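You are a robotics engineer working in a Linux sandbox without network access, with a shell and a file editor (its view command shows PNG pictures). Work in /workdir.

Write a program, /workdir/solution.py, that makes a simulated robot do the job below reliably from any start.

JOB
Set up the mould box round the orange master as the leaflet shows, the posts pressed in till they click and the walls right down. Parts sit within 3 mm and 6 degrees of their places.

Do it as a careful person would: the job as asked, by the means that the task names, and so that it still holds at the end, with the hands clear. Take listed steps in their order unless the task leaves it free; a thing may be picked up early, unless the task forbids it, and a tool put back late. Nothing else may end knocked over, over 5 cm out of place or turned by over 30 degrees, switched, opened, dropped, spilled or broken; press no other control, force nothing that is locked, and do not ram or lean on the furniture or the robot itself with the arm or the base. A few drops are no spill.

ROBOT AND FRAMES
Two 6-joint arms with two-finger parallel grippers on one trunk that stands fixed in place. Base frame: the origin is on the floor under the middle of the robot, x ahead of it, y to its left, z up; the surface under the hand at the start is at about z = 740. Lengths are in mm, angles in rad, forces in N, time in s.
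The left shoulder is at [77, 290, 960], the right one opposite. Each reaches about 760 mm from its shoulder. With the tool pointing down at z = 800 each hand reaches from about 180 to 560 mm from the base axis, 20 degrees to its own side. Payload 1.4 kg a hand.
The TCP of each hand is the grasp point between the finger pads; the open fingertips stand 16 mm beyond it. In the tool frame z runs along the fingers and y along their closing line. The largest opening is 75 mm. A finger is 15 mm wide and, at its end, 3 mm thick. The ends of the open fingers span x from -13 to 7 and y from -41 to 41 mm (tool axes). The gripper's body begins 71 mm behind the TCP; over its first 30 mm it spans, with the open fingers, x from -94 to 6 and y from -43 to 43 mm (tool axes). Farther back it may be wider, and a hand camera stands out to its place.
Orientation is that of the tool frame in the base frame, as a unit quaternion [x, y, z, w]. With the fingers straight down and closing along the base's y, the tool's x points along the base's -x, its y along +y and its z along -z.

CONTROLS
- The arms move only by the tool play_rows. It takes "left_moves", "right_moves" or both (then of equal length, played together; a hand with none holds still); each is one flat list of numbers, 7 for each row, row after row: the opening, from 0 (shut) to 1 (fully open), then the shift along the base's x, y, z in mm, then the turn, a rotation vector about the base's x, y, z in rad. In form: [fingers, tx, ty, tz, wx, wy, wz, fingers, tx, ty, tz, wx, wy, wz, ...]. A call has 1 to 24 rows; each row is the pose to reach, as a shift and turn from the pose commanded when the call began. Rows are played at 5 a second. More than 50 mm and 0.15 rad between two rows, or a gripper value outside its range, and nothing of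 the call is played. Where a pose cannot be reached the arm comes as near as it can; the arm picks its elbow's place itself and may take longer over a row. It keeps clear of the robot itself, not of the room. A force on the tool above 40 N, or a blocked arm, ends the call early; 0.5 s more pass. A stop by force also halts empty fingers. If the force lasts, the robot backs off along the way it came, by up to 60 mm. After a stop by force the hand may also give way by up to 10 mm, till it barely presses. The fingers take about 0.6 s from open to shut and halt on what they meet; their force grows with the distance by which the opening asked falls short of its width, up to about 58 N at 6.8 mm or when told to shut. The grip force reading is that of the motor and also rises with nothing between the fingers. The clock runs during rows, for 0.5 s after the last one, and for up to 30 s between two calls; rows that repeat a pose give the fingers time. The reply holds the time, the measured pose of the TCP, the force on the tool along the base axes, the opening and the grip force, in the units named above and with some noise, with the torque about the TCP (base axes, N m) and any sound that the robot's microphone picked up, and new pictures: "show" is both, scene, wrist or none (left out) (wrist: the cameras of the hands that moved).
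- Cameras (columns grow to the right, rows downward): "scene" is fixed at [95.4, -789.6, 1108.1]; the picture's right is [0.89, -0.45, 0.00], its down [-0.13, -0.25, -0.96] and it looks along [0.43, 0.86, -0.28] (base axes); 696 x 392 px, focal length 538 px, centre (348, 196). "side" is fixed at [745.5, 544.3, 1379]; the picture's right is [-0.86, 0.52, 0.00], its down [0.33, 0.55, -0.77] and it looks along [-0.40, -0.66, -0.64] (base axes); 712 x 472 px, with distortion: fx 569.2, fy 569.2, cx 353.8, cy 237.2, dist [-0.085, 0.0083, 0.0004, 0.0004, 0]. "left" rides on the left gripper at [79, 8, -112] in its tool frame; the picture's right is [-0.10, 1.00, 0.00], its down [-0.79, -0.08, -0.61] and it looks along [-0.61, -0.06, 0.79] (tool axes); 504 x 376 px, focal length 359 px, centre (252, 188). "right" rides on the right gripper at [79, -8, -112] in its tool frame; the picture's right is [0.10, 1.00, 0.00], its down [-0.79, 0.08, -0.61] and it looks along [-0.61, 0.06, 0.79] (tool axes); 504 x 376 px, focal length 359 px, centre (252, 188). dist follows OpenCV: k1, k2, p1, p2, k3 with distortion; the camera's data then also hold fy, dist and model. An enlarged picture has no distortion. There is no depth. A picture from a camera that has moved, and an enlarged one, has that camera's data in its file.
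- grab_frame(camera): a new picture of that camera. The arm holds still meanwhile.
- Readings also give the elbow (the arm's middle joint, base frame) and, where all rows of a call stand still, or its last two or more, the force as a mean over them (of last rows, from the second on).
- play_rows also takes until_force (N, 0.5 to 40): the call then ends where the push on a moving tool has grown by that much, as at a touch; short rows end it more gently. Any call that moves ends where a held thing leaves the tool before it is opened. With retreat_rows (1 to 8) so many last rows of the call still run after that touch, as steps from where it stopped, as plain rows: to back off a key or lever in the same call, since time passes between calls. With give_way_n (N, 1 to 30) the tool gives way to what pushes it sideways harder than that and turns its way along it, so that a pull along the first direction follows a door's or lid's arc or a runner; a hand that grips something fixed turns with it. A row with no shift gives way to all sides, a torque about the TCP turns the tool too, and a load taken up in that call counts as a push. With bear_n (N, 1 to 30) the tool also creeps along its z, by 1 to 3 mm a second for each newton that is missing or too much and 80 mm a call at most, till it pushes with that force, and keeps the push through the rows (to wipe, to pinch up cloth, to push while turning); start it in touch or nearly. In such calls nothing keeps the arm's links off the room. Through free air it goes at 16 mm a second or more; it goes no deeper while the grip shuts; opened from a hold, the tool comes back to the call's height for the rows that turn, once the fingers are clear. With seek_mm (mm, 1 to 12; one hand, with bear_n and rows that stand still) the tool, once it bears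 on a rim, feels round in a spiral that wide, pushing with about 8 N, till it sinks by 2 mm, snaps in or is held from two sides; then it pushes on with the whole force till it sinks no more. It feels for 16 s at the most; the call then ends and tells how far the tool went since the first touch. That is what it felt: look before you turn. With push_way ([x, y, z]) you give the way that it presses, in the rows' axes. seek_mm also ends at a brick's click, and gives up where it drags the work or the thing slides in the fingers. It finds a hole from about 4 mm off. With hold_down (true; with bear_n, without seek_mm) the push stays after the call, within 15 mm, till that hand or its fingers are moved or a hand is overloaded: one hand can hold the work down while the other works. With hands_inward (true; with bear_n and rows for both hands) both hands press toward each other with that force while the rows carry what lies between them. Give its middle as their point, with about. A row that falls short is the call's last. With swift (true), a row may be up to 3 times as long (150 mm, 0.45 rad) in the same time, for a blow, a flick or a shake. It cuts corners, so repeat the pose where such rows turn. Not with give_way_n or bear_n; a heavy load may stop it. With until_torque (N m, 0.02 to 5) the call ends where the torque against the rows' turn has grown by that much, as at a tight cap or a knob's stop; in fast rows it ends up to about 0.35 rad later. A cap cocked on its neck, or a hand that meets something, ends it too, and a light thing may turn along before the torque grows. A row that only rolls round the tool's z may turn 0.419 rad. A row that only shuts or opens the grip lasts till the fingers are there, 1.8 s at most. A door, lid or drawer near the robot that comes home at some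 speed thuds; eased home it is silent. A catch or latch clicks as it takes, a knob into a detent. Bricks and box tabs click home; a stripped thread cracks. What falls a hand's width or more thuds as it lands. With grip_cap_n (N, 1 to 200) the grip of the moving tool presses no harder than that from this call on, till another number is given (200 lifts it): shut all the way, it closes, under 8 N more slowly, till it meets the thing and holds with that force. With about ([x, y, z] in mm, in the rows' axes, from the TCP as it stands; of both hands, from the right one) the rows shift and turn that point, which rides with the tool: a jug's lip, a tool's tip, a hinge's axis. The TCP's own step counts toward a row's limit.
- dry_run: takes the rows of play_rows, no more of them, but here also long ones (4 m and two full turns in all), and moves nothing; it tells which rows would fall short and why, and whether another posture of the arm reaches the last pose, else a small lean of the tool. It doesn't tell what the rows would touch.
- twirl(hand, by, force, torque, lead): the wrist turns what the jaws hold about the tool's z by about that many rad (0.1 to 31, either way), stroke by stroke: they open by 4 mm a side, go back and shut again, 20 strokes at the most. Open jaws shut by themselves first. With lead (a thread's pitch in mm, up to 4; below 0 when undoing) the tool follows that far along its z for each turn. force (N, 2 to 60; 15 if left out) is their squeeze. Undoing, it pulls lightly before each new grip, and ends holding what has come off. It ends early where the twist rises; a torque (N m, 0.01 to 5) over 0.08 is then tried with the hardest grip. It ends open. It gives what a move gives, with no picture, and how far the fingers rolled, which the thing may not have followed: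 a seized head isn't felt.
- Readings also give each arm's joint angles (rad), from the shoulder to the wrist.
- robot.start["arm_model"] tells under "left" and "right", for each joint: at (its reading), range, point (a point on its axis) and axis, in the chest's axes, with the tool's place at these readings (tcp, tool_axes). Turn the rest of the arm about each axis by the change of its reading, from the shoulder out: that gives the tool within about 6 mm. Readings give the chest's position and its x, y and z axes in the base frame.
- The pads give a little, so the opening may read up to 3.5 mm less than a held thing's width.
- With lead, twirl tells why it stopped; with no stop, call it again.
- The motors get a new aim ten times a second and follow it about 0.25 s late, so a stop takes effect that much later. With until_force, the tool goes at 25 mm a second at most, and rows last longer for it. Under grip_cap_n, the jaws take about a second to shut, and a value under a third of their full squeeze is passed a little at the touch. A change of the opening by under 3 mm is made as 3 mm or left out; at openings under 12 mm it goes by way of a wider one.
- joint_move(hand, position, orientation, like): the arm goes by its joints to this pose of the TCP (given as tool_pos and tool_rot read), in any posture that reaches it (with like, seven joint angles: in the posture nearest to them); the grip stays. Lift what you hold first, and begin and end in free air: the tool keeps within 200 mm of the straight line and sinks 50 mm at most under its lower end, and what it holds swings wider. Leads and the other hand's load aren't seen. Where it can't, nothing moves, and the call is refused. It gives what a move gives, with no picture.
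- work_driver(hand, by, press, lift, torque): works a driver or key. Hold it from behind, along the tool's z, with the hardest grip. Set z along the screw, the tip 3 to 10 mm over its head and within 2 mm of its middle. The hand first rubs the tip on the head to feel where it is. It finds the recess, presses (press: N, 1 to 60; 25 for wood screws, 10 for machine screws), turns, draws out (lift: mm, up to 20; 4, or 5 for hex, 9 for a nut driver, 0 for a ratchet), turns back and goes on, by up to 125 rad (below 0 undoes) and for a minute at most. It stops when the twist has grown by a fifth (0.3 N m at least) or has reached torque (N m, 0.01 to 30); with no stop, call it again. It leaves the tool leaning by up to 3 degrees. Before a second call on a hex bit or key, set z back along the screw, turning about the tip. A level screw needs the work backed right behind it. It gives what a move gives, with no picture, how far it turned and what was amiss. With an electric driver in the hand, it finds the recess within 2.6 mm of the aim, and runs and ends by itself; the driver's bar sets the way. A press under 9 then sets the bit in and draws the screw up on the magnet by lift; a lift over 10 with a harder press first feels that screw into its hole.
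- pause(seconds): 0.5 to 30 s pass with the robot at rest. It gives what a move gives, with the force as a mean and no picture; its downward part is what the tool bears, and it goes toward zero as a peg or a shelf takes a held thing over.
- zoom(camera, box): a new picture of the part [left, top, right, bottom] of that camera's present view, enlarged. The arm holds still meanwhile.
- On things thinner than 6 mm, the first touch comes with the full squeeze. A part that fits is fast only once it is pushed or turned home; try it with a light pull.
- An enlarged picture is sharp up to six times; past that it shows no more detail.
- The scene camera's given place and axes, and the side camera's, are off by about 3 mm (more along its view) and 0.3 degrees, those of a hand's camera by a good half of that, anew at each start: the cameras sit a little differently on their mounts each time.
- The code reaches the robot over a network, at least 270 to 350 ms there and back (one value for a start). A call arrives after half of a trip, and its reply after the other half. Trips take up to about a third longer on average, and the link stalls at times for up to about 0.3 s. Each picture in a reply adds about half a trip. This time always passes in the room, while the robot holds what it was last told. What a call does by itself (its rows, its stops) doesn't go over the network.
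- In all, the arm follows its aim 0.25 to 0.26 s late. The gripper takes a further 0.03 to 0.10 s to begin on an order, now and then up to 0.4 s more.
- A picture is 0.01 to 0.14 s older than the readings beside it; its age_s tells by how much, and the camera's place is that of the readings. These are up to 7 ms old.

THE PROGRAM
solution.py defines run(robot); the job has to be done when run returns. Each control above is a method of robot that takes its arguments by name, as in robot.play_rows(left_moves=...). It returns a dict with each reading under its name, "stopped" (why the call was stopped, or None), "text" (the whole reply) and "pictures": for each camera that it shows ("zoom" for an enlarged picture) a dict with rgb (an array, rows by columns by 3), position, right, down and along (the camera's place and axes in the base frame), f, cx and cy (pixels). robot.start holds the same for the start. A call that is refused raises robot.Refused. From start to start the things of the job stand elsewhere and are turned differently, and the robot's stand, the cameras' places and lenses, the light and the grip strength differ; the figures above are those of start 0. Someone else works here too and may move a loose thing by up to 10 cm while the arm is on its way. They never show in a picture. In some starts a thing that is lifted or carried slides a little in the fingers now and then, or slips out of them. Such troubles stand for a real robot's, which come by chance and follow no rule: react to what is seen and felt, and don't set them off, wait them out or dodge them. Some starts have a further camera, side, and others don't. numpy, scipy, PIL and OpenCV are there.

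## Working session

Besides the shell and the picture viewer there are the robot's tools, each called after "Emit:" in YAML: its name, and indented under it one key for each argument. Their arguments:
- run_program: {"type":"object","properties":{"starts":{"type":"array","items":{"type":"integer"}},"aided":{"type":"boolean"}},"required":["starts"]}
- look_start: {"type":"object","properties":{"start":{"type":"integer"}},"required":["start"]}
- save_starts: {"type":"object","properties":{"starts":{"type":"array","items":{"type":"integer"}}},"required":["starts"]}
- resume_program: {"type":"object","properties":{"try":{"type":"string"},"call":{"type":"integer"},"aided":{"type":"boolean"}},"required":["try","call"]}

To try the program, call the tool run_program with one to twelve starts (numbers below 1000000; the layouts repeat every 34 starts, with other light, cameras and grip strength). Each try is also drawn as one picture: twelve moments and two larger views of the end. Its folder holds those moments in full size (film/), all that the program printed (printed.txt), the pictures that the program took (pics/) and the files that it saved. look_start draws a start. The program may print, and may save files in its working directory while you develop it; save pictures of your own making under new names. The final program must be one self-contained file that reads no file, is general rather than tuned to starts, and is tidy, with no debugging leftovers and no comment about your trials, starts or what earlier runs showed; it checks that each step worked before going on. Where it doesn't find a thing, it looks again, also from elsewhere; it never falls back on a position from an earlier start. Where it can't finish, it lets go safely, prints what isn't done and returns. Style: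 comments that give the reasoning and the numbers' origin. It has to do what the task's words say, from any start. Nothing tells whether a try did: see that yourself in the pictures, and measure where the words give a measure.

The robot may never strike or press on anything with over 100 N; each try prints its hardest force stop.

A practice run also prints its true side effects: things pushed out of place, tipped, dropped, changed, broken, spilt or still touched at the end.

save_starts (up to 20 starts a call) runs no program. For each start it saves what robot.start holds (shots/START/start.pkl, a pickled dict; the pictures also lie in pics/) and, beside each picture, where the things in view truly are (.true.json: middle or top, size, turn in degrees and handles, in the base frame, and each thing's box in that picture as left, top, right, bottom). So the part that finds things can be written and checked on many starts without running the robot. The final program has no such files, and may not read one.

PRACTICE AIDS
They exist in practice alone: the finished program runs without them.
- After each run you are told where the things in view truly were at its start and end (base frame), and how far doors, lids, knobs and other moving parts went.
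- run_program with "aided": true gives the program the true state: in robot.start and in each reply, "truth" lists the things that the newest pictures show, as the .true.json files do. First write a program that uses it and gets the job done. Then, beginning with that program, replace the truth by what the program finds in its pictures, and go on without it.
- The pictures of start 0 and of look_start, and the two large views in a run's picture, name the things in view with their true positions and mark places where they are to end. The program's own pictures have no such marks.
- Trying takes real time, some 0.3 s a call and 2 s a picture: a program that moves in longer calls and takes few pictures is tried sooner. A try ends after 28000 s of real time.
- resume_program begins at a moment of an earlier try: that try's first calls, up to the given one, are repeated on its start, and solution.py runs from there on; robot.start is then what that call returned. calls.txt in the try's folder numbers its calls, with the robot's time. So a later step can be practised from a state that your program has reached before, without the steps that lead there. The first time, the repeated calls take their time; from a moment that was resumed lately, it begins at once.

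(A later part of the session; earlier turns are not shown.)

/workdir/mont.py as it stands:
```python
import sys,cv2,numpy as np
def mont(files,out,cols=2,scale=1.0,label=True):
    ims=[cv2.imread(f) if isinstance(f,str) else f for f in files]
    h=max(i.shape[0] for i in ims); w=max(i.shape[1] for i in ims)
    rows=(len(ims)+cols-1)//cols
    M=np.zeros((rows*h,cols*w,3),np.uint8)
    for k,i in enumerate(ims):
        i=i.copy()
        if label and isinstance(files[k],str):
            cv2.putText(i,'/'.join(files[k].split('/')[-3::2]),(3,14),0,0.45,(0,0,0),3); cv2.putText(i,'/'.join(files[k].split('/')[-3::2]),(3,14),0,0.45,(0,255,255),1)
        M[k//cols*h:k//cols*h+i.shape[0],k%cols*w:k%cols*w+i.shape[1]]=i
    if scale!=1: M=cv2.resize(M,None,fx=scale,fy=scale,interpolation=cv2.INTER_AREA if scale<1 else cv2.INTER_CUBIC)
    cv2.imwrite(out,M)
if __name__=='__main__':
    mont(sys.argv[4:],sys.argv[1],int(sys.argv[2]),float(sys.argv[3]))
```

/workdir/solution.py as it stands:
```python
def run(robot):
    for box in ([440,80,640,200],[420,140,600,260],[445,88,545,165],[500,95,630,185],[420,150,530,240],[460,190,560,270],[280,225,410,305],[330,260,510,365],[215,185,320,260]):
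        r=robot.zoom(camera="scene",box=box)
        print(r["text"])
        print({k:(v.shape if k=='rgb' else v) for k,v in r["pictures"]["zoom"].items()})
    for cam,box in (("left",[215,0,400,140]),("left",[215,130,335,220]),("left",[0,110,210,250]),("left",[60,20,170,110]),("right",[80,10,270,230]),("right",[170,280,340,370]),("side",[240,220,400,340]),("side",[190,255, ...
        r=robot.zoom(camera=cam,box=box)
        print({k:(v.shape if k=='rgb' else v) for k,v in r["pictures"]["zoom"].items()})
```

```bash
cd /workdir; df -h /workdir /tmp | cat; mkdir -p src; cat > src/a_kin.py <<'E'
import numpy as np
import cv2
from scipy.spatial.transform import Rotation

UP = np.array([0.0, 0.0, 1.0])
DEG = np.pi / 180


# ---------------------------------------------------------------- poses (4 x 4, mm)

def pose(R=None, p=(0, 0, 0)):
    T = np.eye(4)
    if R is not None:
        T[:3, :3] = R
    T[:3, 3] = p
    return T


def inv(T):
    R = T[:3, :3].T
    return pose(R, -R @ T[:3, 3])


def rot(v):
    return cv2.Rodrigues(np.asarray(v, float))[0]


def rotvec(R):
    return Rotation.from_matrix(R).as_rotvec()


def rot_z(a):
    return rot([0, 0, a])


def apply(T, pts):
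    return np.asarray(pts, float) @ T[:3, :3].T + T[:3, 3]


def shifted(T, d):
    return pose(T[:3, :3], T[:3, 3] + d)


def unit(v):
    v = np.asarray(v, float)
    return v / np.maximum(np.linalg.norm(v, axis=-1, keepdims=True), 1e-12)


def wrap(a, period=2 * np.pi):
    return (a + period / 2) % period - period / 2


def gap(A, B):
    """Shift and turn (base axes) that take pose A to pose B."""
    return B[:3, 3] - A[:3, 3], rotvec(B[:3, :3] @ A[:3, :3].T)


def nudged(T, shift, turn):
    return pose(rot(turn) @ T[:3, :3], T[:3, 3] + shift)


def between(A, B, s):
    shift, turn = gap(A, B)
    return nudged(A, s * shift, s * turn)


# ---------------------------------------------------------------- kinematics

class Kinematics:
    """Closed-form model of one arm: a swivel, three parallel pitch joints, wrist yaw and roll.

    The link lengths are those of robot.start["arm_model"], turned back to the straight posture.
    """
    SHOULDER_OUT, UPPER, FORE, WRIST = 20.0, 264.0, (245.0, 60.0), 74.0
    TCP = np.array([44.0, 0.0, 166.3])      # from the crossing of the last two axes, tool axes
    USED = [0, 1, 3, 4, 5, 6]               # the third of the seven readings is no joint

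    def __init__(self, start, side):
        model = start["arm_model"][side]
        self.sign = float(np.sign(model["axis"][0][2]))
        self.origin = np.array([*model["point"][0][:2], model["point"][1][2]]) + np.round(start["chest position"])
        self.low, self.high = np.array(model["range"])[self.USED].T

    def chain(self, q):
        """For joint angles (n, 6): tool poses (n, 4, 4), and a point and the direction of each axis."""
        q = np.atleast_2d(q)
        n = len(q)
        az = self.sign * q[:, 0]
        out = np.stack([np.cos(az), np.sin(az), np.zeros(n)], 1)
        side = np.cross(UP, out)

        def pitched(a):
            c, s = np.cos(a)[:, None], np.sin(a)[:, None]
            return c * out - s * UP, s * out + c * UP

        shoulder = self.origin + self.SHOULDER_OUT * out
        elbow = shoulder + self.UPPER * pitched(q[:, 1])[1]
        ahead, above = pitched(q[:, 1] + q[:, 2] - np.pi / 2)
        wrist = elbow + self.FORE[0] * ahead + self.FORE[1] * above
        ahead, above = pitched(q[:, 1] + q[:, 2] + q[:, 3] - np.pi / 2)
        cross = wrist + self.WRIST * ahead
        yaw = (-self.sign * (q[:, 4] - np.pi / 2))[:, None]
        z = np.cos(yaw) * ahead + np.sin(yaw) * side
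        y0 = np.cross(above, z)
        roll = (self.sign * q[:, 5])[:, None]
        x = -np.cos(roll) * above + np.sin(roll) * y0
        T = np.tile(np.eye(4), (n, 1, 1))
        T[:, :3, :3] = np.stack([x, np.cross(z, x), z], 2)
        T[:, :3, 3] = cross + T[:, :3, :3] @ self.TCP
        points = np.stack([np.tile(self.origin, (n, 1)), shoulder, elbow, wrist, cross, cross], 1)
        axes = np.stack([np.tile(self.sign * UP, (n, 1)), side, side, side, -self.sign * above, self.sign * z], 1)
        return T, points, axes

    def forward(self, q):
        return self.chain(q)[0][0]

    def inverse(self, T):
        """Joint angles (n, 6), elbow up, and the least distance (rad) to a limit: below 0 if out of reach."""
        T = np.asarray(T).reshape(-1, 4, 4)
        R = T[:, :3, :3]
        w = T[:, :3, 3] - R @ self.TCP - self.origin
        az = np.arctan2(w[:, 1], w[:, 0])
        out = np.stack([np.cos(az), np.sin(az), np.zeros(len(T))], 1)
        side = np.cross(UP, out)
        x, z = R[:, :, 0], R[:, :, 2]
        yaw = np.arcsin(np.clip((z * side).sum(1), -1, 1))
        pitch = wrap(np.arctan2(-z[:, 2], (z * out).sum(1)) - 0.8) + 0.8
        above = np.sin(pitch)[:, None] * out + np.cos(pitch)[:, None] * UP
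        roll = np.arctan2((x * np.cross(above, z)).sum(1), -(x * above).sum(1))
        r = np.hypot(w[:, 0], w[:, 1]) - self.SHOULDER_OUT - self.WRIST * np.cos(pitch)
        h = w[:, 2] + self.WRIST * np.sin(pitch)
        fore, kink = np.hypot(*self.FORE), np.arctan2(self.FORE[0], self.FORE[1])
        c = (r * r + h * h - self.UPPER ** 2 - fore ** 2) / (2 * self.UPPER * fore)
        bend = np.arccos(np.clip(c, -1, 1))
        q2 = np.arctan2(r, h) - np.arctan2(fore * np.sin(bend), self.UPPER + fore * np.cos(bend))
        q3 = bend - kink + np.pi / 2
        q = np.stack([self.sign * az, q2, q3, pitch - q2 - q3 + np.pi / 2,
                      np.pi / 2 - self.sign * yaw, self.sign * roll], 1)
        margin = np.minimum(q - self.low, self.high - q).min(1)
        # A stretched elbow counts as a limit too: the last 0.3 rad add only 6 mm of reach.
        return q, np.minimum(margin, np.where(c < 1, bend, 1 - c) - 0.3)
E
python3 - <<'E'
import pickle,sys
exec(open('src/a_kin.py').read())
np.set_printoptions(precision=3,suppress=True,linewidth=160)
for s in (0,5,12):
  st=pickle.load(open(f'shots/{s}/start.pkl','rb'))
  for h in ('left','right'):
    K=Kinematics(st,h); q=np.array(st[h+'_joint angles'])[K.USED]
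    T=K.forward(q); Tm=pose(Rotation.from_quat(st[h+'_tool_rot']).as_matrix(),st[h+'_tool_pos'])
    print(gap(T,Tm),K.inverse(Tm)[0]-q)
    Q=np.random.uniform(K.low,K.high,(5,6))*0.3+0.7*q; print(np.abs(K.inverse(K.chain(Q)[0])[0]-Q).max())
E
```

```text
Filesystem      Size  Used Avail Use% Mounted on
/dev/vda        252G  1.5G   80G   2% /
/dev/vda        252G  1.5G   80G   2% /
(array([0.118, 0.219, 0.097]), array([-0.001,  0.   ,  0.001])) [[-0.001 -0.     0.    -0.    -0.001 -0.   ]]
1.5543122344752192e-15
(array([-0.013,  0.363, -0.223]), array([ 0.002, -0.   , -0.   ])) [[ 0.    -0.     0.001 -0.002 -0.001  0.   ]]
1.1102230246251565e-15
(array([-0.097, -0.071,  0.002]), array([ 0.001,  0.002, -0.001])) [[ 0.     0.002 -0.003  0.003 -0.    -0.001]]
8.881784197001252e-16
(array([-0.033, -0.111,  0.109]), array([-0.002, -0.001, -0.001])) [[ 0.001 -0.001  0.    -0.     0.002  0.002]]
1.3322676295501878e-15
(array([-0.103, -0.223, -0.092]), array([ 0.,  0., -0.])) [[ 0.001 -0.001  0.001 -0.     0.001  0.001]]
1.3322676295501878e-15
(array([-0.229, -0.062,  0.168]), array([-0.001, -0.001,  0.   ])) [[-0.    -0.002  0.001 -0.001  0.001 -0.   ]]
1.3322676295501878e-15
```

```bash
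cd /workdir; cat > src/dev_log.py <<'E'

# ---------------------------------------------------------------- development only
import pickle, hashlib, time as _time, traceback
def _strip(r):
    out = dict(r)
    out["pictures"] = {c: dict(p, rgb=hashlib.md5(np.ascontiguousarray(p["rgb"]).tobytes()).hexdigest()) for c, p in (r.get("pictures") or {}).items()}
    return out
class Logged:
    def __init__(self, robot):
        self.r = robot; self.start = robot.start; self.Refused = robot.Refused
        self.log = [("start", {}, _strip(robot.start))]
        self.notes = []
    def note(self, *a):
        self.notes.append((len(self.log) - 1,) + a)
    def __getattr__(self, name):
        f = getattr(self.r, name)
        def call(**kw):
            try:
                r = f(**kw)
            except self.Refused as e:
                self.log.append((name, kw, {"refused": str(e)})); raise
            self.log.append((name, kw, _strip(r)))
            return r
        return call
    def save(self):
        pickle.dump({"log": self.log, "notes": self.notes}, open("log.pkl", "wb"))
_run = run
def run(robot):
    L = Logged(robot)
    t0 = _time.process_time()
    try:
        _run(L)
    finally:
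        L.save()
        print("cpu %.1f s, %d calls" % (_time.process_time() - t0, len(L.log) - 1))
E
cat > exp1.py <<'E'

class Arm0:
    def __init__(s, robot, side):
        s.robot, s.side = robot, side
        s.K = Kinematics(robot.start, side); s.take(robot.start); s.opening = 1.0
    def take(s, r):
        s.r = r
        s.T = pose(Rotation.from_quat(r[s.side + "_tool_rot"]).as_matrix(), r[s.side + "_tool_pos"])
        s.q = np.array(r[s.side + "_joint angles"])[s.K.USED]
    def rows(s, poses, base=None, **kw):
        base = s.T if base is None else base
        flat = []
        for P in poses:
            a, b = gap(base, P); flat += [s.opening, *map(float, a), *map(float, b)]
        s.take(s.robot.play_rows(**{s.side + "_moves": flat}, **kw)); return s.r
    def goto(s, T, **kw):
        q1, m = s.K.inverse(T)
        n = 2
        while True:
            u = np.linspace(0, 1, n + 1); u = u * u * (3 - 2 * u)
            P = s.K.chain(s.q + u[:, None] * (q1[0] - s.q))[0]
            P[0] = s.T
            if all(np.linalg.norm(gap(a, b)[0]) < 45 and np.linalg.norm(gap(a, b)[1]) < 0.14 for a, b in zip(P, P[1:])): break
            n += 1
        base = s.T
        for i in range(1, len(P), 24):
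            s.rows(P[i:i + 24], base, **kw); base = P[min(i + 23, len(P) - 1)]

def tool_R(az, tilt_az, tilt):
    return rot(tilt * np.array([np.sin(tilt_az), -np.cos(tilt_az), 0])) @ rot_z(az) @ np.diag([-1.0, 1, -1])

def run(robot):
    np.set_printoptions(precision=2, suppress=True, linewidth=200)
    B = np.array([t for t in robot.start["truth"] if "base plate" in t["name"]][0]["centre"]) if isinstance(robot.start["truth"], list) else None
    print(robot.start["truth"][:2])
    arms = {h: Arm0(robot, h) for h in ("left", "right")}
    rng = np.random.default_rng(1)
    for h, o in (("left", "right"), ("right", "left")):
        A, O = arms[h], arms[o]
        sg = 1 if o == "left" else -1
        O.goto(pose(tool_R(sg * 0.6, 0, 0), [280, sg * 450, 980]))
        done = 0
        while done < 22:
            R = tool_R(rng.uniform(-2.2, 2.2), rng.uniform(-np.pi, np.pi), rng.uniform(0, 0.8))
            d = rng.uniform(200, 300)
            cam = B - R @ unit([-0.42, 0, 0.9]) * d
            T = pose(R, cam - R @ [79, 0, -112])
            q, m = A.K.inverse(T)
            if m[0] < 0.1: continue
            P = A.K.chain(A.q + np.linspace(0, 1, 20)[:, None] * (q[0] - A.q))[0]
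            pts = np.array([[0, 41, 16], [0, -41, 16], [-94, 43, -71], [-94, -43, -71], [95, 0, -112]])
            W = np.concatenate([apply(p, pts) for p in P])
            if W[:, 2].min() < 845 or W[:, 0].max() > 660 or W[:, 0].min() < 200: continue
            A.goto(T)
            print(h, done, "q", A.q, "err", gap(A.T, T)[0], gap(A.T, T)[1] / DEG, "dq", (q[0] - A.q) / DEG, "F", A.r[h + "_wrist_force"], A.r["stopped"])
            if done < 4:
                A.take(robot.pause(seconds=1)); print("   pause", gap(A.T, T)[0], gap(A.T, T)[1] / DEG)
            for k in range(3 if done < 6 else 1):
                A.rows([T, T])
                print("   again", gap(A.T, T)[0], gap(A.T, T)[1] / DEG, "dq", (q[0] - A.q) / DEG)
            r = robot.grab_frame(camera=h)
            if done == 0: print(r["text"], r.keys(), A.r["text"])
            robot.note("view", h, A.q.copy(), A.T.copy())
            done += 1
E
cat src/a_kin.py exp1.py src/dev_log.py > solution.py
```

```text
(no output)
```

Emit:
run_program:
  starts: [0,2]
  aided: true

```text
start 0: the simulator could not run this start; take another

start 2: the simulator could not run this start; take another
```

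```bash
cd /workdir; ls runs runs/*/ | head -40; free -m; ps aux --sort=-%mem | head -8
```

```text
runs:
003_start0
004_start0
004_start2

runs/003_start0/:
calls.txt
film
film.png
pics
printed.txt
solution.py

runs/004_start0/:
pics
printed.txt
solution.py

runs/004_start2/:
pics
printed.txt
solution.py
               total        used        free      shared  buff/cache   available
Mem:            3984         281        3659          13         259        3702
Swap:              0           0           0
USER       PID %CPU %MEM    VSZ   RSS TTY      STAT START   TIME COMMAND
root         1  0.1  0.3  64656 12580 ?        S<Ll 14:22   0:56 /process_api --firecracker-init --addr 0.0.0.0:2024 --max-ws-buffer-size 32768 --block-local-connections --log-vsock-port 5002 --control-vsock-port 5001 --listen-vsock-port 2024 --tcp-readiness-only --auth-required
agent      445  0.0  0.1   5772  4784 ?        Ss   14:22   0:00 bash /dev/fd/3
agent     1426  0.0  0.1   7112  4244 ?        R    22:18   0:00 ps aux --sort=-%mem
agent     1427  0.0  0.0   7696  3236 ?        S    22:18   0:00 head -8
agent     1419  0.0  0.0   5772  2968 ?        S    22:18   0:00 bash /dev/fd/3
agent     1420  0.0  0.0   5512  2416 ?        S    22:18   0:00 bash /dev/fd/3
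```

```bash
cd /workdir; for d in runs/004_start0 runs/004_start2; do echo == $d; ls $d/pics | wc -l; ls -la --time-style=full-iso $d $d/pics | tail -8; cut -c1-400 $d/printed.txt | head -70; done
```

```text
== runs/004_start0
74
-rw-r--r-- 1 agent agent    199 1970-01-01 00:00:00.000000000 +0000 158_right.json
-rw-r--r-- 1 agent agent 259330 1970-01-01 00:00:00.000000000 +0000 158_right.png
-rw-r--r-- 1 agent agent    196 1970-01-01 00:00:00.000000000 +0000 162_right.json
-rw-r--r-- 1 agent agent 271639 1970-01-01 00:00:00.000000000 +0000 162_right.png
-rw-r--r-- 1 agent agent    195 1970-01-01 00:00:00.000000000 +0000 166_right.json
-rw-r--r-- 1 agent agent 283906 1970-01-01 00:00:00.000000000 +0000 166_right.png
-rw-r--r-- 1 agent agent    197 1970-01-01 00:00:00.000000000 +0000 169_right.json
-rw-r--r-- 1 agent agent 282133 1970-01-01 00:00:00.000000000 +0000 169_right.png
[{'name': 'mould base plate', 'centre': [461.0, -51.0, 752.0], 'size': [170.0, 140.0, 24.0], 'yaw': -92.0, 'tilt': 0, 'foot_top_z': [740.0, 764.0]}, {'name': 'fluted master model', 'centre': [327.0, -1.0, 756.0], 'size': [47.0, 47.0, 32.0], 'yaw': 113.0, 'tilt': 0, 'foot_top_z': [740.0, 772.0]}]
left 0 q [0.55 0.62 1.38 0.88 1.3  1.68] err [ 2.34 -3.7  -0.99] [-0.8   0.12  0.38] dq [ 0.08  0.52 -0.28 -0.76 -0.57  0.61] F [-5.9, 2.7, -1.4] None
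   pause [ 2.24 -3.2  -1.29] [-0.8   0.12  0.38]
   again [-1.36  0.9  -1.19] [ 0.55  0.29 -0.15] dq [ 0.08  0.12 -0.22  0.67  0.23 -0.31]
   again [-0.96  1.3  -1.19] [ 0.55  0.29 -0.15] dq [-0.03  0.12 -0.22  0.67  0.17 -0.31]
   again [0.44 0.3  0.41] [ 0.12 -0.12 -0.19] dq [-0.03  0.06 -0.22  0.16  0.17 -0.19]
taken dict_keys(['stopped', 'text', 'taken', 'truth', 'pictures']) time: 12.0
left_tool_pos: [427.4, -31.8, 912.0]
left_tool_rot: [-0.515, 0.835, -0.181, -0.069]
left_wrist_force: [-2.5, 1.5, -0.5]
left_wrist_torque: [-0.03, -0.02, -0.02]
left_gripper_width: 75.0
left_finger_force: 0.0
left_joint angles: [0.555, 0.628, 0.0, 1.381, 0.862, 1.286, 1.698]
left_elbow: [209.0, 208.0, 1173.9]
right_tool_pos: [281.3, -451.5, 977.7]
right_tool_rot: [0.294, 0.956, -0.002, -0.001]
right_wrist_force: [1.5, 0.0, 0.3]
right_wrist_torque: [-0.07, -0.03, -0.05]
right_gripper_width: 75.0
right_finger_force: 0.0
right_joint angles: [-0.597, 0.152, 0.0, 1.67, 1.319, 1.574, 0.0]
right_elbow: [110.1, -334.0, 1221.1]
left joints allow a turn about the tool's z of: [3.84, -0.349]
chest position: [-0.0, 0.0, 959.9]
chest axes: [[1.0, 0.0, 0.0], [0.0, 1.0, 0.0], [0.0, 0.0, 1.0]]
left 1 q [ 0.73  0.8   1.07  1.08  1.58 -0.63] err [-0.18 -0.61  1.36] [ 0.45  0.59 -0.86] dq [-0.01  0.88 -1.91  1.73 -0.26 -0.84] F [-3.6, 3.0, -0.3] None
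   pause [-0.18 -0.41  1.26] [ 0.43  0.75 -0.87]
   again [-0.28 -0.11 -0.14] [-0.08  0.27  0.11] dq [-0.12  0.25 -0.42  0.41 -0.26  0.08]
   again [-0.28 -0.01 -0.24] [-0.01  0.36  0.11] dq [-0.12  0.25 -0.42  0.41 -0.26  0.08]
   again [-0.58  0.19 -0.64] [-0.21 -0.06  0.12] dq [-0.01 -0.32  0.78 -0.56 -0.15  0.14]
left 2 q [0.62 0.65 1.35 0.88 1.39 0.72] err [2.15 1.05 8.19] [-0.19 -0.43  1.07] dq [-0.21 -0.76 -0.6   0.83  0.32  0.82] F [3.7, -3.1, 0.6] None
   pause [2.15 0.95 8.29] [-0.19 -0.43  1.07]
   again [1.95 0.05 4.09] [-0.04 -0.45  0.15] dq [-0.03 -0.18 -0.6   0.43  0.21  0.02]
   again [ 0.75  0.55 -0.11] [ 0.09 -0.04 -0.25] dq [-0.03  0.1  -0.2   0.14  0.04 -0.38]
   again [-0.25  0.15 -1.21] [ 0.09 -0.05 -0.37] dq [ 0.08  0.1  -0.03  0.03  0.04 -0.27]
left 3 q [0.75 0.85 0.9  1.22 1.65 1.84] err [ -3.92  -1.68 -11.44] [ 0.05  1.29 -0.02] dq [ 0.18  0.71  1.4  -1.03 -0.78  0.25] F [-5.3, 6.4, -1.3] None
   pause [ -3.92  -1.48 -11.64] [ 0.05  1.29 -0.02]
   again [-1.72  0.12 -4.34] [-0.17  0.76  0.14] dq [-0.1   0.08  0.89 -0.57 -0.72  0.19]
   again [0.18 0.52 0.76] [-0.15  0.08 -0.19] dq [-0.1  -0.09  0.09 -0.05 -0.21 -0.32]
   again [0.38 0.72 0.66] [ 0.19 -0.25 -0.16] dq [ 0.01 -0.09  0.09 -0.05  0.31 -0.21]
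left 4 q [0.57 0.82 1.08 1.1  1.32 1.12] err [ 2.02 -0.19 12.94] [-1.72 -0.99  0.03] dq [-0.48 -1.64  0.31 -0.37 -1.11 -0.31] F [3.3, -3.3, 0.4] None
   again [ 0.32 -0.09  1.04] [-0.15 -0.08  0.05] dq [ 0.04 -0.03 -0.09  0.03 -0.02  0.1 ]
   again [ 0.02 -0.49  0.94] [-0.07  0.06  0.03] dq [ 0.04 -0.03 -0.09  0.03 -0.02  0.1 ]
   again [ 0.32  0.01 -0.26] [ 0.25 -0.22  0.04] dq [ 0.09 -0.03 -0.09  0.03  0.49  0.1 ]
left 5 q [0.56 0.96 0.85 1.21 1.33 1.5 ] err [ -0.     0.9  -13.89] [1.1  1.65 0.43] dq [-0.09  2.64 -1.99  1.28  0.08  0.43] F [-7.1, 4.0, -1.1] None
   again [ 0.9  -0.    1.51] [ 0.   -0.09  0.12] dq [-0.09  0.12 -0.5   0.36  0.08  0.03]
   again [-0.8   0.7  -0.49] [0.06 0.05 0.04] dq [ 0.03 -0.29  0.59 -0.21  0.08  0.03]
   again [-0.3  -0.2   0.41] [-0.21 -0.23 -0.12] dq [ 0.03 -0.4   0.7  -0.5  -0.03 -0.14]
left 6 q [0.77 0.66 1.44 0.76 1.69 1.56] err [-0.15 -2.35 10.61] [-0.5  -1.42 -0.37] dq [ 0.37 -1.45  0.26 -0.21  0.55 -0.23] F [2.9, -3.3, -0.3] None
   again [-0.85 -0.95 -0.69] [-0.11  0.26 -0.25] dq [ 0.08  0.21 -0.19  0.08 -0.31 -0.12]
left 7 q [0.91 0.9  0.88 1.23 1.9  1.84] err [-0.98  0.81 -7.87] [0.85 1.2  0.4 ] dq [-0.04  1.77 -1.81  1.48 -0.34  0.44] F [-4.1, 5.2, -1.1] None
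   again [ 1.22  0.91 -1.37] [-0.47 -0.01  0.33] dq [-0.27 -0.52  1.29 -1.16 -0.22  0.04]
left 8 q [0.74 0.73 1.19 1.02 1.6  1.72] err [ 1.28  1.27 10.31] [-1.17 -0.6  -0.82] dq [-0.52 -1.46  0.4  -0.32 -0.7  -1.2 ] F [3.4, -2.7, 0.5] None
   again [-0.22 -0.73  1.71] [ 0.02 -0.24  0.24] dq [ 0.17 -0.15 -0.12  0.08  0.33  0.4 ]
left 9 q [0.86 0.87 0.9  1.23 1.8  0.02] err [ -0.97  -0.64 -12.12] [ 1.17 -1.11 -0.39] dq [ 0.64  0.1   2.91 -2.78  1.64  0.13] F [-4.1, 4.3, -1.3] None
   again [-1.17  0.66 -3.02] [0.14 0.17 0.21] dq [-0.05 -0.02  0.62 -0.37 -0.14  0.13]
left 10 q [ 0.69  0.84  1.07  1.06  1.5  -1.14] err [ 4.12 -0.66 12.03] [-1.59  0.29  0.05] dq [-0.73 -0.21 -2.53  1.99 -1.48 -0.48] F [-1.4, 0.9, 0.3] None
   again [ 0.32 -0.86  3.23] [-0.1  -0.13  0.24] dq [ 0.07  0.08 -0.75  0.56  0.    0.32]
left 11 q [0.53 0.99 0.7  1.35 1.26 0.52] err [ -1.9    1.94 -11.61] [-0.99  1.53  0.44] dq [-0.6  -0.45  4.1  -2.8  -1.7  -0.02] F [1.2, -0.7, 0.8] None
   again [-1.5  -1.06  0.49] [-0.33 -0.22 -0.22] dq [ 0.2  -0.62  1.06 -0.73 -0.09 -0.02]
left 12 q [0.67 0.45 1.78 0.48 1.49 1.35] err [-0.36 -1.15  7.82] [ 0.52 -0.91  0.18] dq [ 0.54 -0.91 -0.61  1.05  1.1   0.2 ] F [4.2, -2.6, -0.1] None
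   again [-0.96  0.45  0.32] [ 0.16  0.63 -0.21] dq [-0.03  0.18 -0.61  0.93 -0.28 -0.09]
left 13 q [0.61 0.72 1.14 1.08 1.38 0.34] err [ 2.78  1.07 -7.53] [ 0.15  0.87 -0.5 ] dq [-0.39  1.54 -0.98  0.22 -0.5  -0.87] F [-3.6, 1.7, -0.2] None
   again [-0.22 -0.33 -0.83] [-0.17 -0.26  0.34] dq [ 0.01 -0.35  0.8  -0.76  0.13  0.33]
left 14 q [0.38 0.76 1.47 0.69 0.96 1.86] err [-0.1   1.47  5.58] [0.06 0.27 0.02] dq [-0.17 -0.4  -0.65  1.36 -0.14 -0.19] F [-0.1, -0.5, -0.5] None
   again [ 2.8  -0.43  6.28] [-0.35 -0.75 -0.06] dq [-0.06 -0.4  -0.65  0.27 -0.14 -0.07]
left 15 q [0.54 0.7  1.42 0.76 1.29 1.77] err [-2.18 -2.57  0.48] [ 0.54 -0.81 -0.41] dq [ 0.62 -0.41  0.46 -0.42  0.91 -0.08] F [3.0, -1.6, -1.7] None
   again [-0.48  0.23 -0.12] [-0.09 -0.24  0.27] dq [-0.01 -0.41  0.75 -0.71  0.1   0.27]
left 16 q [0.66 0.49 1.59 0.68 1.46 0.05] err [-1.45  1.23 -6.21] [ 0.86 -1.16  0.69] dq [ 0.61 -0.43  2.25 -2.19  1.78  0.86] F [3.0, -1.2, -0.4] None
== runs/004_start2
8
-rw-r--r-- 1 agent agent    196 1970-01-01 00:00:00.000000000 +0000 000_left.json
-rw-r--r-- 1 agent agent 266438 1970-01-01 00:00:00.000000000 +0000 000_left.png
-rw-r--r-- 1 agent agent    197 1970-01-01 00:00:00.000000000 +0000 000_right.json
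-rw-r--r-- 1 agent agent 263169 1970-01-01 00:00:00.000000000 +0000 000_right.png
-rw-r--r-- 1 agent agent    197 1970-01-01 00:00:00.000000000 +0000 000_scene.json
-rw-r--r-- 1 agent agent 463471 1970-01-01 00:00:00.000000000 +0000 000_scene.png
-rw-r--r-- 1 agent agent    273 1970-01-01 00:00:00.000000000 +0000 000_side.json
-rw-r--r-- 1 agent agent 477700 1970-01-01 00:00:00.000000000 +0000 000_side.png
[{'name': 'mould base plate', 'centre': [454.0, 16.0, 752.0], 'size': [170.0, 140.0, 24.0], 'yaw': -99.0, 'tilt': 0, 'foot_top_z': [740.0, 764.0]}, {'name': 'fluted master model', 'centre': [481.0, 328.0, 756.0], 'size': [47.0, 47.0, 32.0], 'yaw': 88.0, 'tilt': 0, 'foot_top_z': [740.0, 772.0]}]
```

```bash
cd /workdir
cat > src/dev_log.py <<'E'

# ---------------------------------------------------------------- development only
import pickle, hashlib, time as _time, traceback, signal, threading, os, sys
WALL_LIMIT = globals().get("WALL_LIMIT", 600)
CPU_GAP_LIMIT = 90
def _strip(r):
    out = dict(r)
    out["pictures"] = {c: dict(p, rgb=hashlib.md5(np.ascontiguousarray(p["rgb"]).tobytes()).hexdigest()) for c, p in (r.get("pictures") or {}).items()}
    return out
class Watchdog(BaseException):
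    pass
class Logged:
    def __init__(self, robot):
        self.r = robot; self.start = robot.start; self.Refused = robot.Refused
        self.log = [("start", {}, _strip(robot.start))]
        self.notes = []; self.t0 = _time.time(); self.cpu = _time.process_time(); self.wait = {}
    def note(self, *a):
        self.notes.append((len(self.log) - 1,) + a)
    def __getattr__(self, name):
        f = getattr(self.r, name)
        def call(**kw):
            t = _time.time()
            if t - self.t0 > WALL_LIMIT: raise Watchdog("wall limit")
            try:
                r = f(**kw)
            except self.Refused as e:
                self.log.append((name, kw, {"refused": str(e)})); raise
            finally:
                self.cpu = _time.process_time()
            w = self.wait.setdefault(name, [0, 0.0]); w[0] += 1; w[1] = round(w[1] + _time.time() - t, 1)
            self.log.append((name, kw, _strip(r)))
            return r
        return call
    def save(self):
        pickle.dump({"log": self.log, "notes": self.notes}, open("log.pkl", "wb"))
_run = run
def run(robot):
    global LOG
    L = LOG = Logged(robot)
    t0 = _time.process_time()
    done = threading.Event(); main = threading.main_thread().ident
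    def guard():
        while not done.wait(5):
            if _time.process_time() - L.cpu > CPU_GAP_LIMIT or _time.time() - L.t0 > WALL_LIMIT + 90:
                print("WATCHDOG"); traceback.print_stack(sys._current_frames()[main], file=sys.stdout); L.save(); sys.stdout.flush(); os._exit(1)
    threading.Thread(target=guard, daemon=True).start()
    try:
        _run(L)
    except Watchdog as e:
        print("WATCHDOG", e)
    finally:
        done.set(); L.save()
        print("cpu %.0f s, wall %.0f s, %d calls" % (_time.process_time() - t0, _time.time() - L.t0, len(L.log) - 1), L.wait)
E
P=runs/004_start0/pics; python3 mont.py pics/a.png 4 0.9 $(ls $P/*left.png $P/*right.png | sed -n '2p;3p;4p;6p;9p;12p;13p;19p;25p;27p;29p;31p')
```

```text
(no output)
```

View /workdir/pics/a.png

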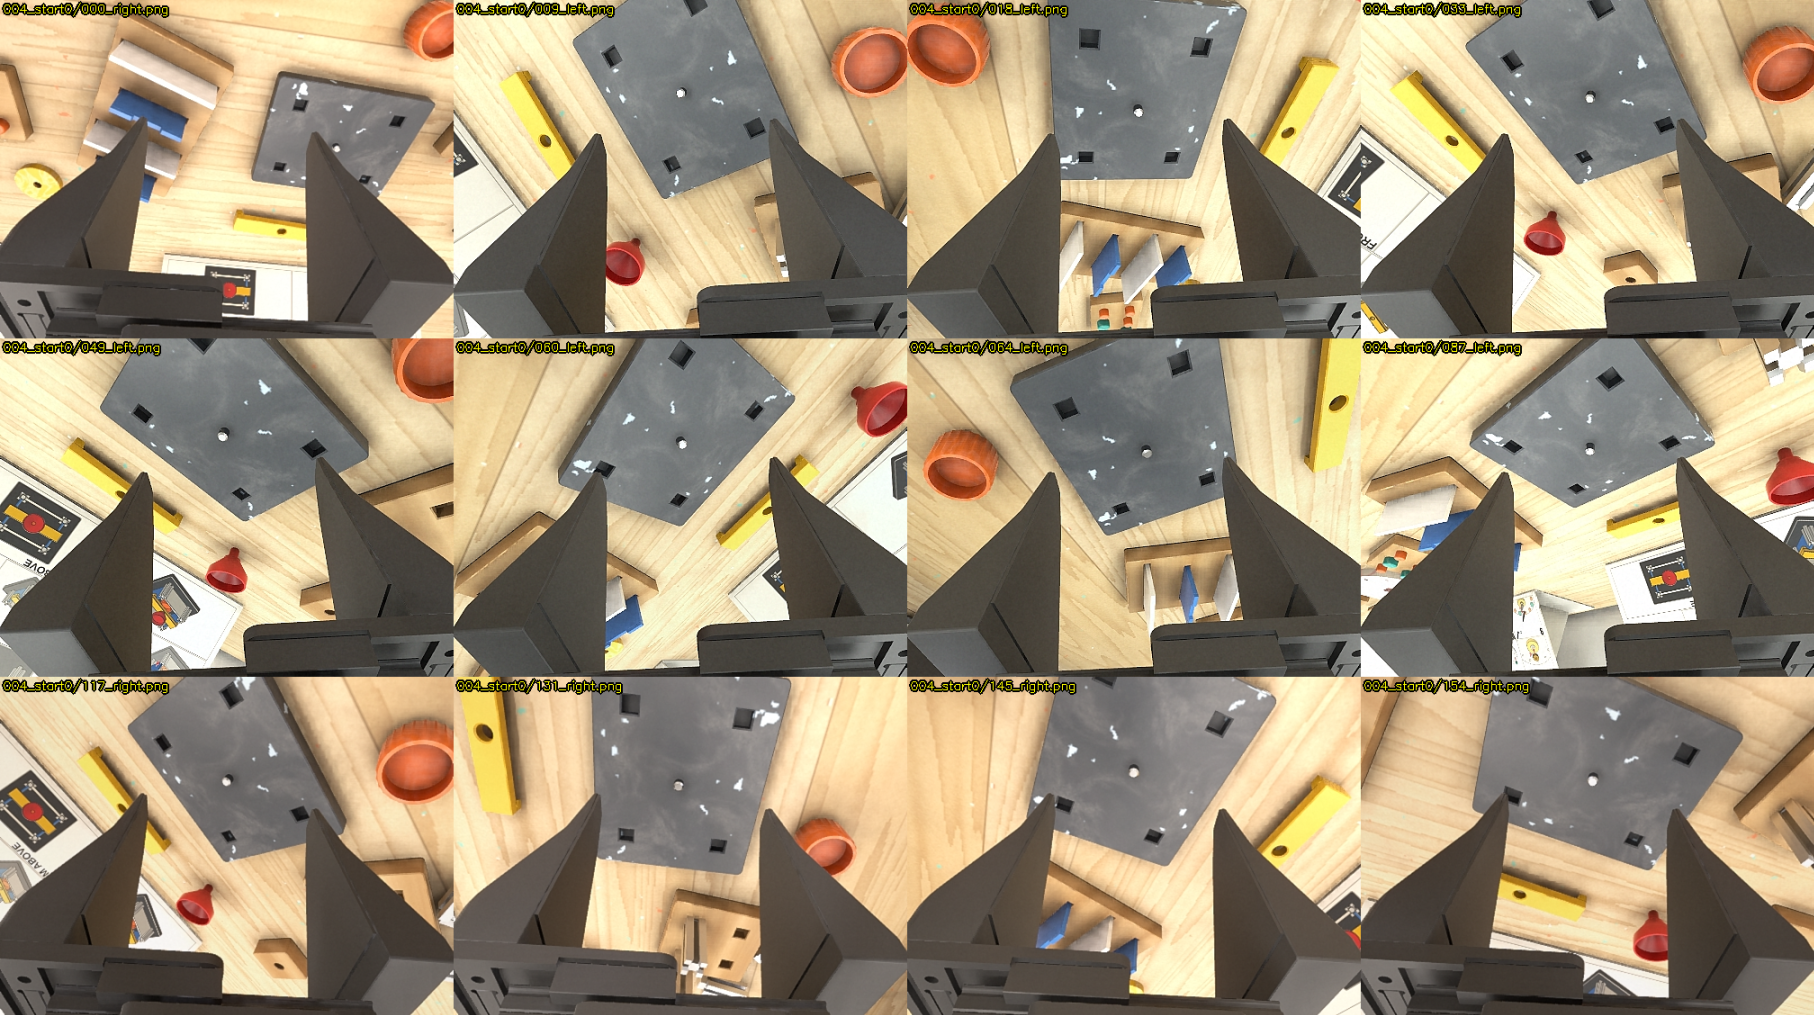

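```bash
cd /workdir; cat > src/b_vision.py <<'E'


# ---------------------------------------------------------------- shapes

def box_corners(x, y, z):
    return np.array([[a, b, c] for a in x for b in y for c in z], float)


def ring(radius, z, n=20):
    a = np.arange(n) * 2 * np.pi / n
    return np.stack([radius * np.cos(a), radius * np.sin(a), np.full(n, float(z))], 1)


def rectangle(hx, hy, z, at=(0, 0)):
    return np.array([[-hx, -hy, z], [hx, -hy, z], [hx, hy, z], [-hx, hy, z]], float) + [*at, 0]


class Shape:
    """Convex solids, which hide and collide, and points on the edges that show in a picture."""

    def __init__(self):
        self.solids, self.corners, self.flanks = [], [], []
        self.points, self.tangents, self.weights = np.zeros((0, 3)), np.zeros((0, 3)), np.zeros(0)

    def solid(self, corners):
        corners = np.asarray(corners, float)
        self.solids.append(np.unique(ConvexHull(corners).equations.round(5), axis=0))
        self.corners.append(corners)
        return self

    def add(self, points, tangents, weight):
        self.points = np.vstack([self.points, points])
        self.tangents = np.vstack([self.tangents, np.broadcast_to(tangents, np.shape(points))])
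        self.weights = np.r_[self.weights, np.full(len(points), float(weight))]

    def line(self, a, b, step, trim=0.0, weight=1.0):
        a, b = np.array(a, float), np.array(b, float)
        t = unit(b - a)
        a, b = a + trim * t, b - trim * t
        n = max(1, int(round(np.linalg.norm(b - a) / step)))
        self.add(a + ((np.arange(n) + 0.5) / n)[:, None] * (b - a), t, weight)

    def loop(self, corners, step, trim=0.0, weight=1.0):
        for a, b in zip(corners, np.roll(corners, -1, 0)):
            self.line(a, b, step, trim, weight)

    def circle(self, radius, z, n, weight=1.0):
        points = ring(radius, z, n)
        self.add(points, unit(np.cross(UP, points)), weight)

    def flank(self, r0, z0, r1, z1, n, weight=1.0):
        """A cone about the z axis: its outline depends on where it is seen from."""
        self.flanks.append((r0, z0, r1, z1, n, weight))

    def edges(self, eye):
        """Edge points, their directions and weights for an eye given in the shape's axes."""
        points, tangents, weights = [self.points], [self.tangents], [self.weights]
        for r0, z0, r1, z1, n, weight in self.flanks:
            c = (r0 + (r1 - r0) * (eye[2] - z0) / (z1 - z0)) / max(np.hypot(*eye[:2]), 1e-6)
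            if abs(c) < 0.97:
                for a in np.arctan2(eye[1], eye[0]) + np.array([-1, 1]) * np.arccos(c):
                    p0, p1 = (np.array([r * np.cos(a), r * np.sin(a), z]) for r, z in ((r0, z0), (r1, z1)))
                    points.append(p0 + ((np.arange(n) + 0.5) / n)[:, None] * (p1 - p0))
                    tangents.append(np.tile(unit(p1 - p0), (n, 1)))
                    weights.append(np.full(n, weight))
        return np.vstack(points), np.vstack(tangents), np.concatenate(weights)

    def hides(self, eye, points, grow):
        """Which of the points (shape's axes) lie behind or in the solids grown by `grow` mm."""
        hidden = np.zeros(len(points), bool)
        rays = points - eye
        for planes in self.solids:
            outside = planes[:, :3] @ eye + planes[:, 3] - grow
            rate = rays @ planes[:, :3].T
            t = -outside / np.where(np.abs(rate) < 1e-9, 1e-9, rate)
            enter = np.where(rate < 0, t, 0).max(1)
            hidden |= np.maximum(enter, 0) < np.minimum(np.where(rate >= 0, t, 1).min(1), 1)
        return hidden

    def distance(self, points):
        """Distance of the points (shape's axes) from the solids; never too large, below 0 inside."""
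        return np.min([(points @ p[:, :3].T + p[:, 3]).max(-1) for p in self.solids], 0)


# ---------------------------------------------------------------- pictures

class View:
    """A picture without distortion, with the pose of its camera (x right, y down, z along)."""

    def __init__(self, picture):
        self.f, self.centre = picture["f"], np.array([picture["cx"], picture["cy"]]) - 0.5
        rgb = np.ascontiguousarray(picture["rgb"])
        if picture.get("dist") is not None:
            K = np.array([[self.f, 0, self.centre[0]], [0, picture.get("fy", self.f), self.centre[1]], [0, 0, 1]])
            square = K.copy()
            square[1, 1] = self.f
            rgb = cv2.undistort(rgb, K, np.array(picture["dist"], float), None, square)
        self.rgb = rgb
        self.size = np.array(rgb.shape[1::-1])
        u, _, vt = np.linalg.svd(np.stack([picture["right"], picture["down"], picture["along"]], 1))
        self.pose = pose(u @ vt, picture["position"])
        self.blurred = {}

    def smooth(self, sigma):
        if sigma not in self.blurred:
            # The root evens out the contrast of edges on dark and on bright things.
            level = np.sqrt(self.rgb.astype(np.float32) + 8) * 20
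            self.blurred[sigma] = cv2.GaussianBlur(level, (0, 0), sigma)
        return self.blurred[sigma]

    def pixels(self, points):
        """Pixels of points given in the camera's axes."""
        return self.centre + self.f * points[..., :2] / np.maximum(points[..., 2:], 1.0)

    def project(self, points):
        return self.pixels(apply(inv(self.pose), points))

    def inside(self, pixels, border=0):
        return ((pixels >= border) & (pixels <= self.size - 1 - border)).all(-1)

    def on_level(self, pixels, z):
        """Where the rays through these pixels meet the height z."""
        rays = np.c_[(np.atleast_2d(pixels) - self.centre) / self.f, np.ones(len(np.atleast_2d(pixels)))] @ self.pose[:3, :3].T
        return self.pose[:3, 3] + rays * ((z - self.pose[2, 3]) / np.minimum(rays[:, 2], -1e-3))[:, None]


def sample(image, pixels):
    """Bilinear values of an image at pixels (..., 2)."""
    flat = pixels.reshape(-1, 2).astype(np.float32)
    padded = np.zeros((-(-max(len(flat), 1) // 1024) * 1024, 2), np.float32)
    padded[:len(flat)] = flat
    values = cv2.remap(image, padded.reshape(-1, 1024, 2), None, cv2.INTER_LINEAR, borderMode=cv2.BORDER_REPLICATE)
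    return values.reshape(len(padded), -1)[:len(flat)].reshape(pixels.shape[:-1] + image.shape[2:])


def visible_edges(view, shape, T, covers=()):
    """Edge points and directions (shape's axes) and weights that the view shows of a shape at pose T.

    `covers` lists (shape, pose, margin) of what may stand in the way.
    """
    eye = apply(inv(T), view.pose[:3, 3])
    points, tangents, weights = shape.edges(eye)
    world = apply(T, points)
    local = apply(inv(view.pose), world)
    keep = view.inside(view.pixels(local), 3) & (local[:, 2] > 20)
    keep &= np.abs((unit(points - eye) * tangents).sum(1)) < 0.985
    keep[keep] = ~shape.hides(eye, points[keep], -0.12)
    for other, place, margin in covers:
        back = inv(place)
        keep[keep] = ~other.hides(apply(back, view.pose[:3, 3]), apply(back, world[keep]), margin)
    return points[keep], tangents[keep], weights[keep]


def outline(view, T, points, tangents):
    """Camera-frame points, pixels and picture normals of edge points of a shape at pose T."""
    M = inv(view.pose) @ T
    local = apply(M, points)
    pixels = view.pixels(local)
    along = unit(view.pixels(local + 0.1 * tangents @ M[:3, :3].T) - pixels)
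    return local, pixels, along[:, ::-1] * [1, -1]


def edge_candidates(view, pixels, normals, reach, sigma):
    """The colour steps within `reach` px along each normal: offsets and strengths (0 to 1), (n, 4) each."""
    step = 0.5 * max(1.0, sigma)
    n = int(np.ceil(reach / step)) + 2
    across = np.arange(-n, n + 1) * step
    along = normals[:, ::-1] * [1, -1]
    grid = pixels[:, None, None] + across[None, :, None, None] * normals[:, None, None]
    grid = grid + (np.array([-1.5, 0, 1.5]) * max(1.0, sigma))[None, None, :, None] * along[:, None, None]
    colour = sample(view.smooth(sigma), grid)
    profile = colour.mean(2)
    slope = np.linalg.norm(profile[:, 2:] - profile[:, :-2], axis=2) / (2 * step)
    sideways = np.linalg.norm(colour[:, 2:-2, 2] - colour[:, 2:-2, 0], axis=2) / (3 * max(1.0, sigma))
    a, b, c = slope[:, :-2], slope[:, 1:-1], slope[:, 2:]
    # A step of 14 levels counts half; steps that run across the model's edge count nothing.
    height = np.maximum(b - 1.5 * sideways, 0) * np.hypot(sigma, 0.8) * 2.5
    strength = np.where((b >= a) & (b > c), height ** 2 / (height ** 2 + 14.0 ** 2), 0)
    strength *= view.inside(grid[:, 2:-2, 1], 1)
    offset = across[2:-2] + step * 0.5 * (a - c) / np.minimum(a - 2 * b + c, -1e-6)
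    best = np.argsort(-strength - 1e-4 * height, 1)[:, :4]
    strength = np.take_along_axis(strength, best, 1)
    return np.where(strength > 0, np.take_along_axis(offset, best, 1), 0), strength


def soft_match(offsets, strengths, predicted, width):
    """For each edge point the offset that the candidates agree on, and how well they support it."""
    weight = strengths * np.exp(-0.5 * ((offsets - predicted[:, None]) / width) ** 2)
    sharp = weight ** 2
    return (sharp * offsets).sum(1) / (sharp.sum(1) + 1e-30), weight.max(1)


def twist_rows(view, local, normals, pivot):
    """How far (px) each edge point moves along its normal per shift and turn (base axes) about `pivot`."""
    R = view.pose[:3, :3]
    push = np.c_[normals, -(normals * local[:, :2]).sum(1) / local[:, 2]] * (view.f / local[:, 2:]) @ R.T
    return np.c_[push, np.cross(apply(view.pose, local) - pivot, push)]
E
sed -i 's/^from scipy.spatial.transform import Rotation/from scipy.spatial import ConvexHull\nfrom scipy.spatial.transform import Rotation/' src/a_kin.py
cat > dev.py <<'E'
import json,glob,pickle,hashlib,os,sys,time
from PIL import Image
from mont import mont
def load_src(*names):
    for n in (names or [f for f in sorted(glob.glob('/workdir/src/[a-z]_*.py'))]):
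        exec(compile(open(n).read(),n,'exec'),globals())
load_src()
np.set_printoptions(precision=2,suppress=True,linewidth=190)
def load_pic(f):
    p=json.load(open(f[:-4]+'.json')); p['rgb']=np.array(Image.open(f).convert('RGB')); return p
def draw(view,items,scale=2,img=None,dot=1):
    im=cv2.resize(view.rgb[:,:,::-1],None,fx=scale,fy=scale,interpolation=cv2.INTER_CUBIC) if img is None else img
    for it in items:
        shape,T=it[:2]; cov=it[2] if len(it)>2 else (); col=it[3] if len(it)>3 else (0,255,0)
        p,t,w=visible_edges(view,shape,T,cov)
        for u in view.project(apply(T,p)):
            cv2.circle(im,tuple(np.round(((u+0.5)*scale-0.5)*16).astype(int)),int(16*dot),col,-1,cv2.LINE_AA,4)
    return im
def shape_fit(make,par,views,Ts,free,schedule=((12,2.0),(8,1.5),(4,1.0),(2.5,0.7),(2,0.7),(1.5,0.7)),prior=(30,0.1),covers=None,verbose=True):
    """fit shape parameters and one pose per view"""
    par=dict(par); Ts=[T.copy() for T in Ts]; n=len(free); T0=[T.copy() for T in Ts]; p0=dict(par)
    for reach,sigma in schedule:
        S=make(**par); D=[make(**dict(par,**{k:par[k]+1e-3})) for k in free]
        data=[]
        for i,(v,T) in enumerate(zip(views,Ts)):
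            eye=apply(inv(T),v.pose[:3,3]); P,Tn,W=S.edges(eye)
            p,t,w=visible_edges(v,S,T,covers[i] if covers else ())
            if len(p)==0: data.append(None); continue
            idx=np.array([np.abs(P-x).sum(1).argmin() for x in p])
            loc,px,nr=outline(v,T,p,t); J=twist_rows(v,loc,nr,T[:3,3])
            Js=np.stack([(J[:,:3]*((d.edges(eye)[0][idx]-p)@T[:3,:3].T/1e-3)).sum(1) for d in D],1) if n else np.zeros((len(p),0))
            data.append((J,Js,w,*edge_candidates(v,px,nr,reach,sigma)))
        N=n+6*len(Ts); x=np.zeros(N)
        for width in np.geomspace(reach*0.6,max(reach*0.25,0.5),5):
            H=np.zeros((N,N)); g=np.zeros(N); sup=[]
            H[np.arange(n),np.arange(n)]=1/3.0**2; g[:n]=[(p0[k]-par[k])/9 for k in free]
            for i,d in enumerate(data):
                s=slice(n+6*i,n+6*i+6); L=np.diag([prior[0]**-2.]*3+[prior[1]**-2.]*3); H[s,s]+=L; g[s]+=L@np.r_[gap(Ts[i],T0[i])]
                if d is None: sup.append(0); continue
                J,Js,w,o,st=d; ix=np.r_[np.arange(n),np.arange(N)[s]]; A=np.c_[Js,J]
                m,c=soft_match(o,st,A@x[ix],width); ww=w*c/width**2
                H[np.ix_(ix,ix)]+=A.T@(A*ww[:,None]); g[ix]+=A.T@(ww*m); sup.append((c*w).sum()/w.sum())
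            x=np.linalg.solve(H,g)
        for k,d in zip(free,x[:n]): par[k]+=d
        Ts=[nudged(T,x[n+6*i:n+6*i+3],x[n+6*i+3:n+6*i+6]) for i,T in enumerate(Ts)]
    if verbose: print({k:round(float(par[k]),2) for k in free},'sd',np.sqrt(np.diag(np.linalg.inv(H)))[:n],'support',np.array(sup))
    return par,Ts,np.array(sup)
E
cat > m1.py <<'E'
from dev import *
def plate(hx=85,hy=70,h=16,sx=55,sy=42,so=7.3,si=6.3,sd=1.0,pr=4,ph=23,pt=2.5,ch=0.7):
    S=Shape().solid(box_corners((-85,85),(-70,70),(0,h-1.5)))
    S.loop(rectangle(hx,hy,h-ch),5.01,8); S.loop(rectangle(hx,hy,0.3),5.01,8)
    for a in (-1,1):
        for b in (-1,1):
            S.loop(rectangle(so,so,h,(a*sx,b*sy)),2.1,1.5)
    S.circle(pt,24,10); S.flank(pr,h+1,pr,ph-1,3)
    return S
P='runs/003_start0/pics/'
views=[View(load_pic(P+f)) for f in ('007_zoom.png','017_zoom.png','013_zoom.png')]
T=pose(rot_z(-92*DEG),[461,-51,740])
par=dict(h=16,sx=55,sy=42,so=7.3,pr=4,pt=2.5)
_,Ts,_=shape_fit(plate,par,views,[T]*3,[],schedule=((40,4),(25,3),(12,2.0),(8,1.5),(4,1.0)))
par,Ts,_=shape_fit(plate,par,views[:2],Ts[:2],list(par),schedule=((8,1.5),(4,1.0),(3,1),(2,0.7)))
for t in Ts: print(gap(T,t)[0],gap(T,t)[1]/DEG)
mont([draw(v,[(plate(**par),t)],1.4) for v,t in zip(views,Ts)],'pics/a.png',2)
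E
timeout 100 python3 m1.py
```

```text
{} sd [] support [0.77 0.72 0.68]
{'h': 15.57, 'sx': 55.76, 'sy': 42.3, 'so': 6.23, 'pr': 3.97, 'pt': 2.7} sd [0.04 0.07 0.06 0.04 0.07 0.09] support [0.61 0.68]
[-2.41 -0.36 -4.55] [-0.06  0.21 -0.12]
[-3.92  4.58 -1.5 ] [ 0.07  0.04 -0.24]
```

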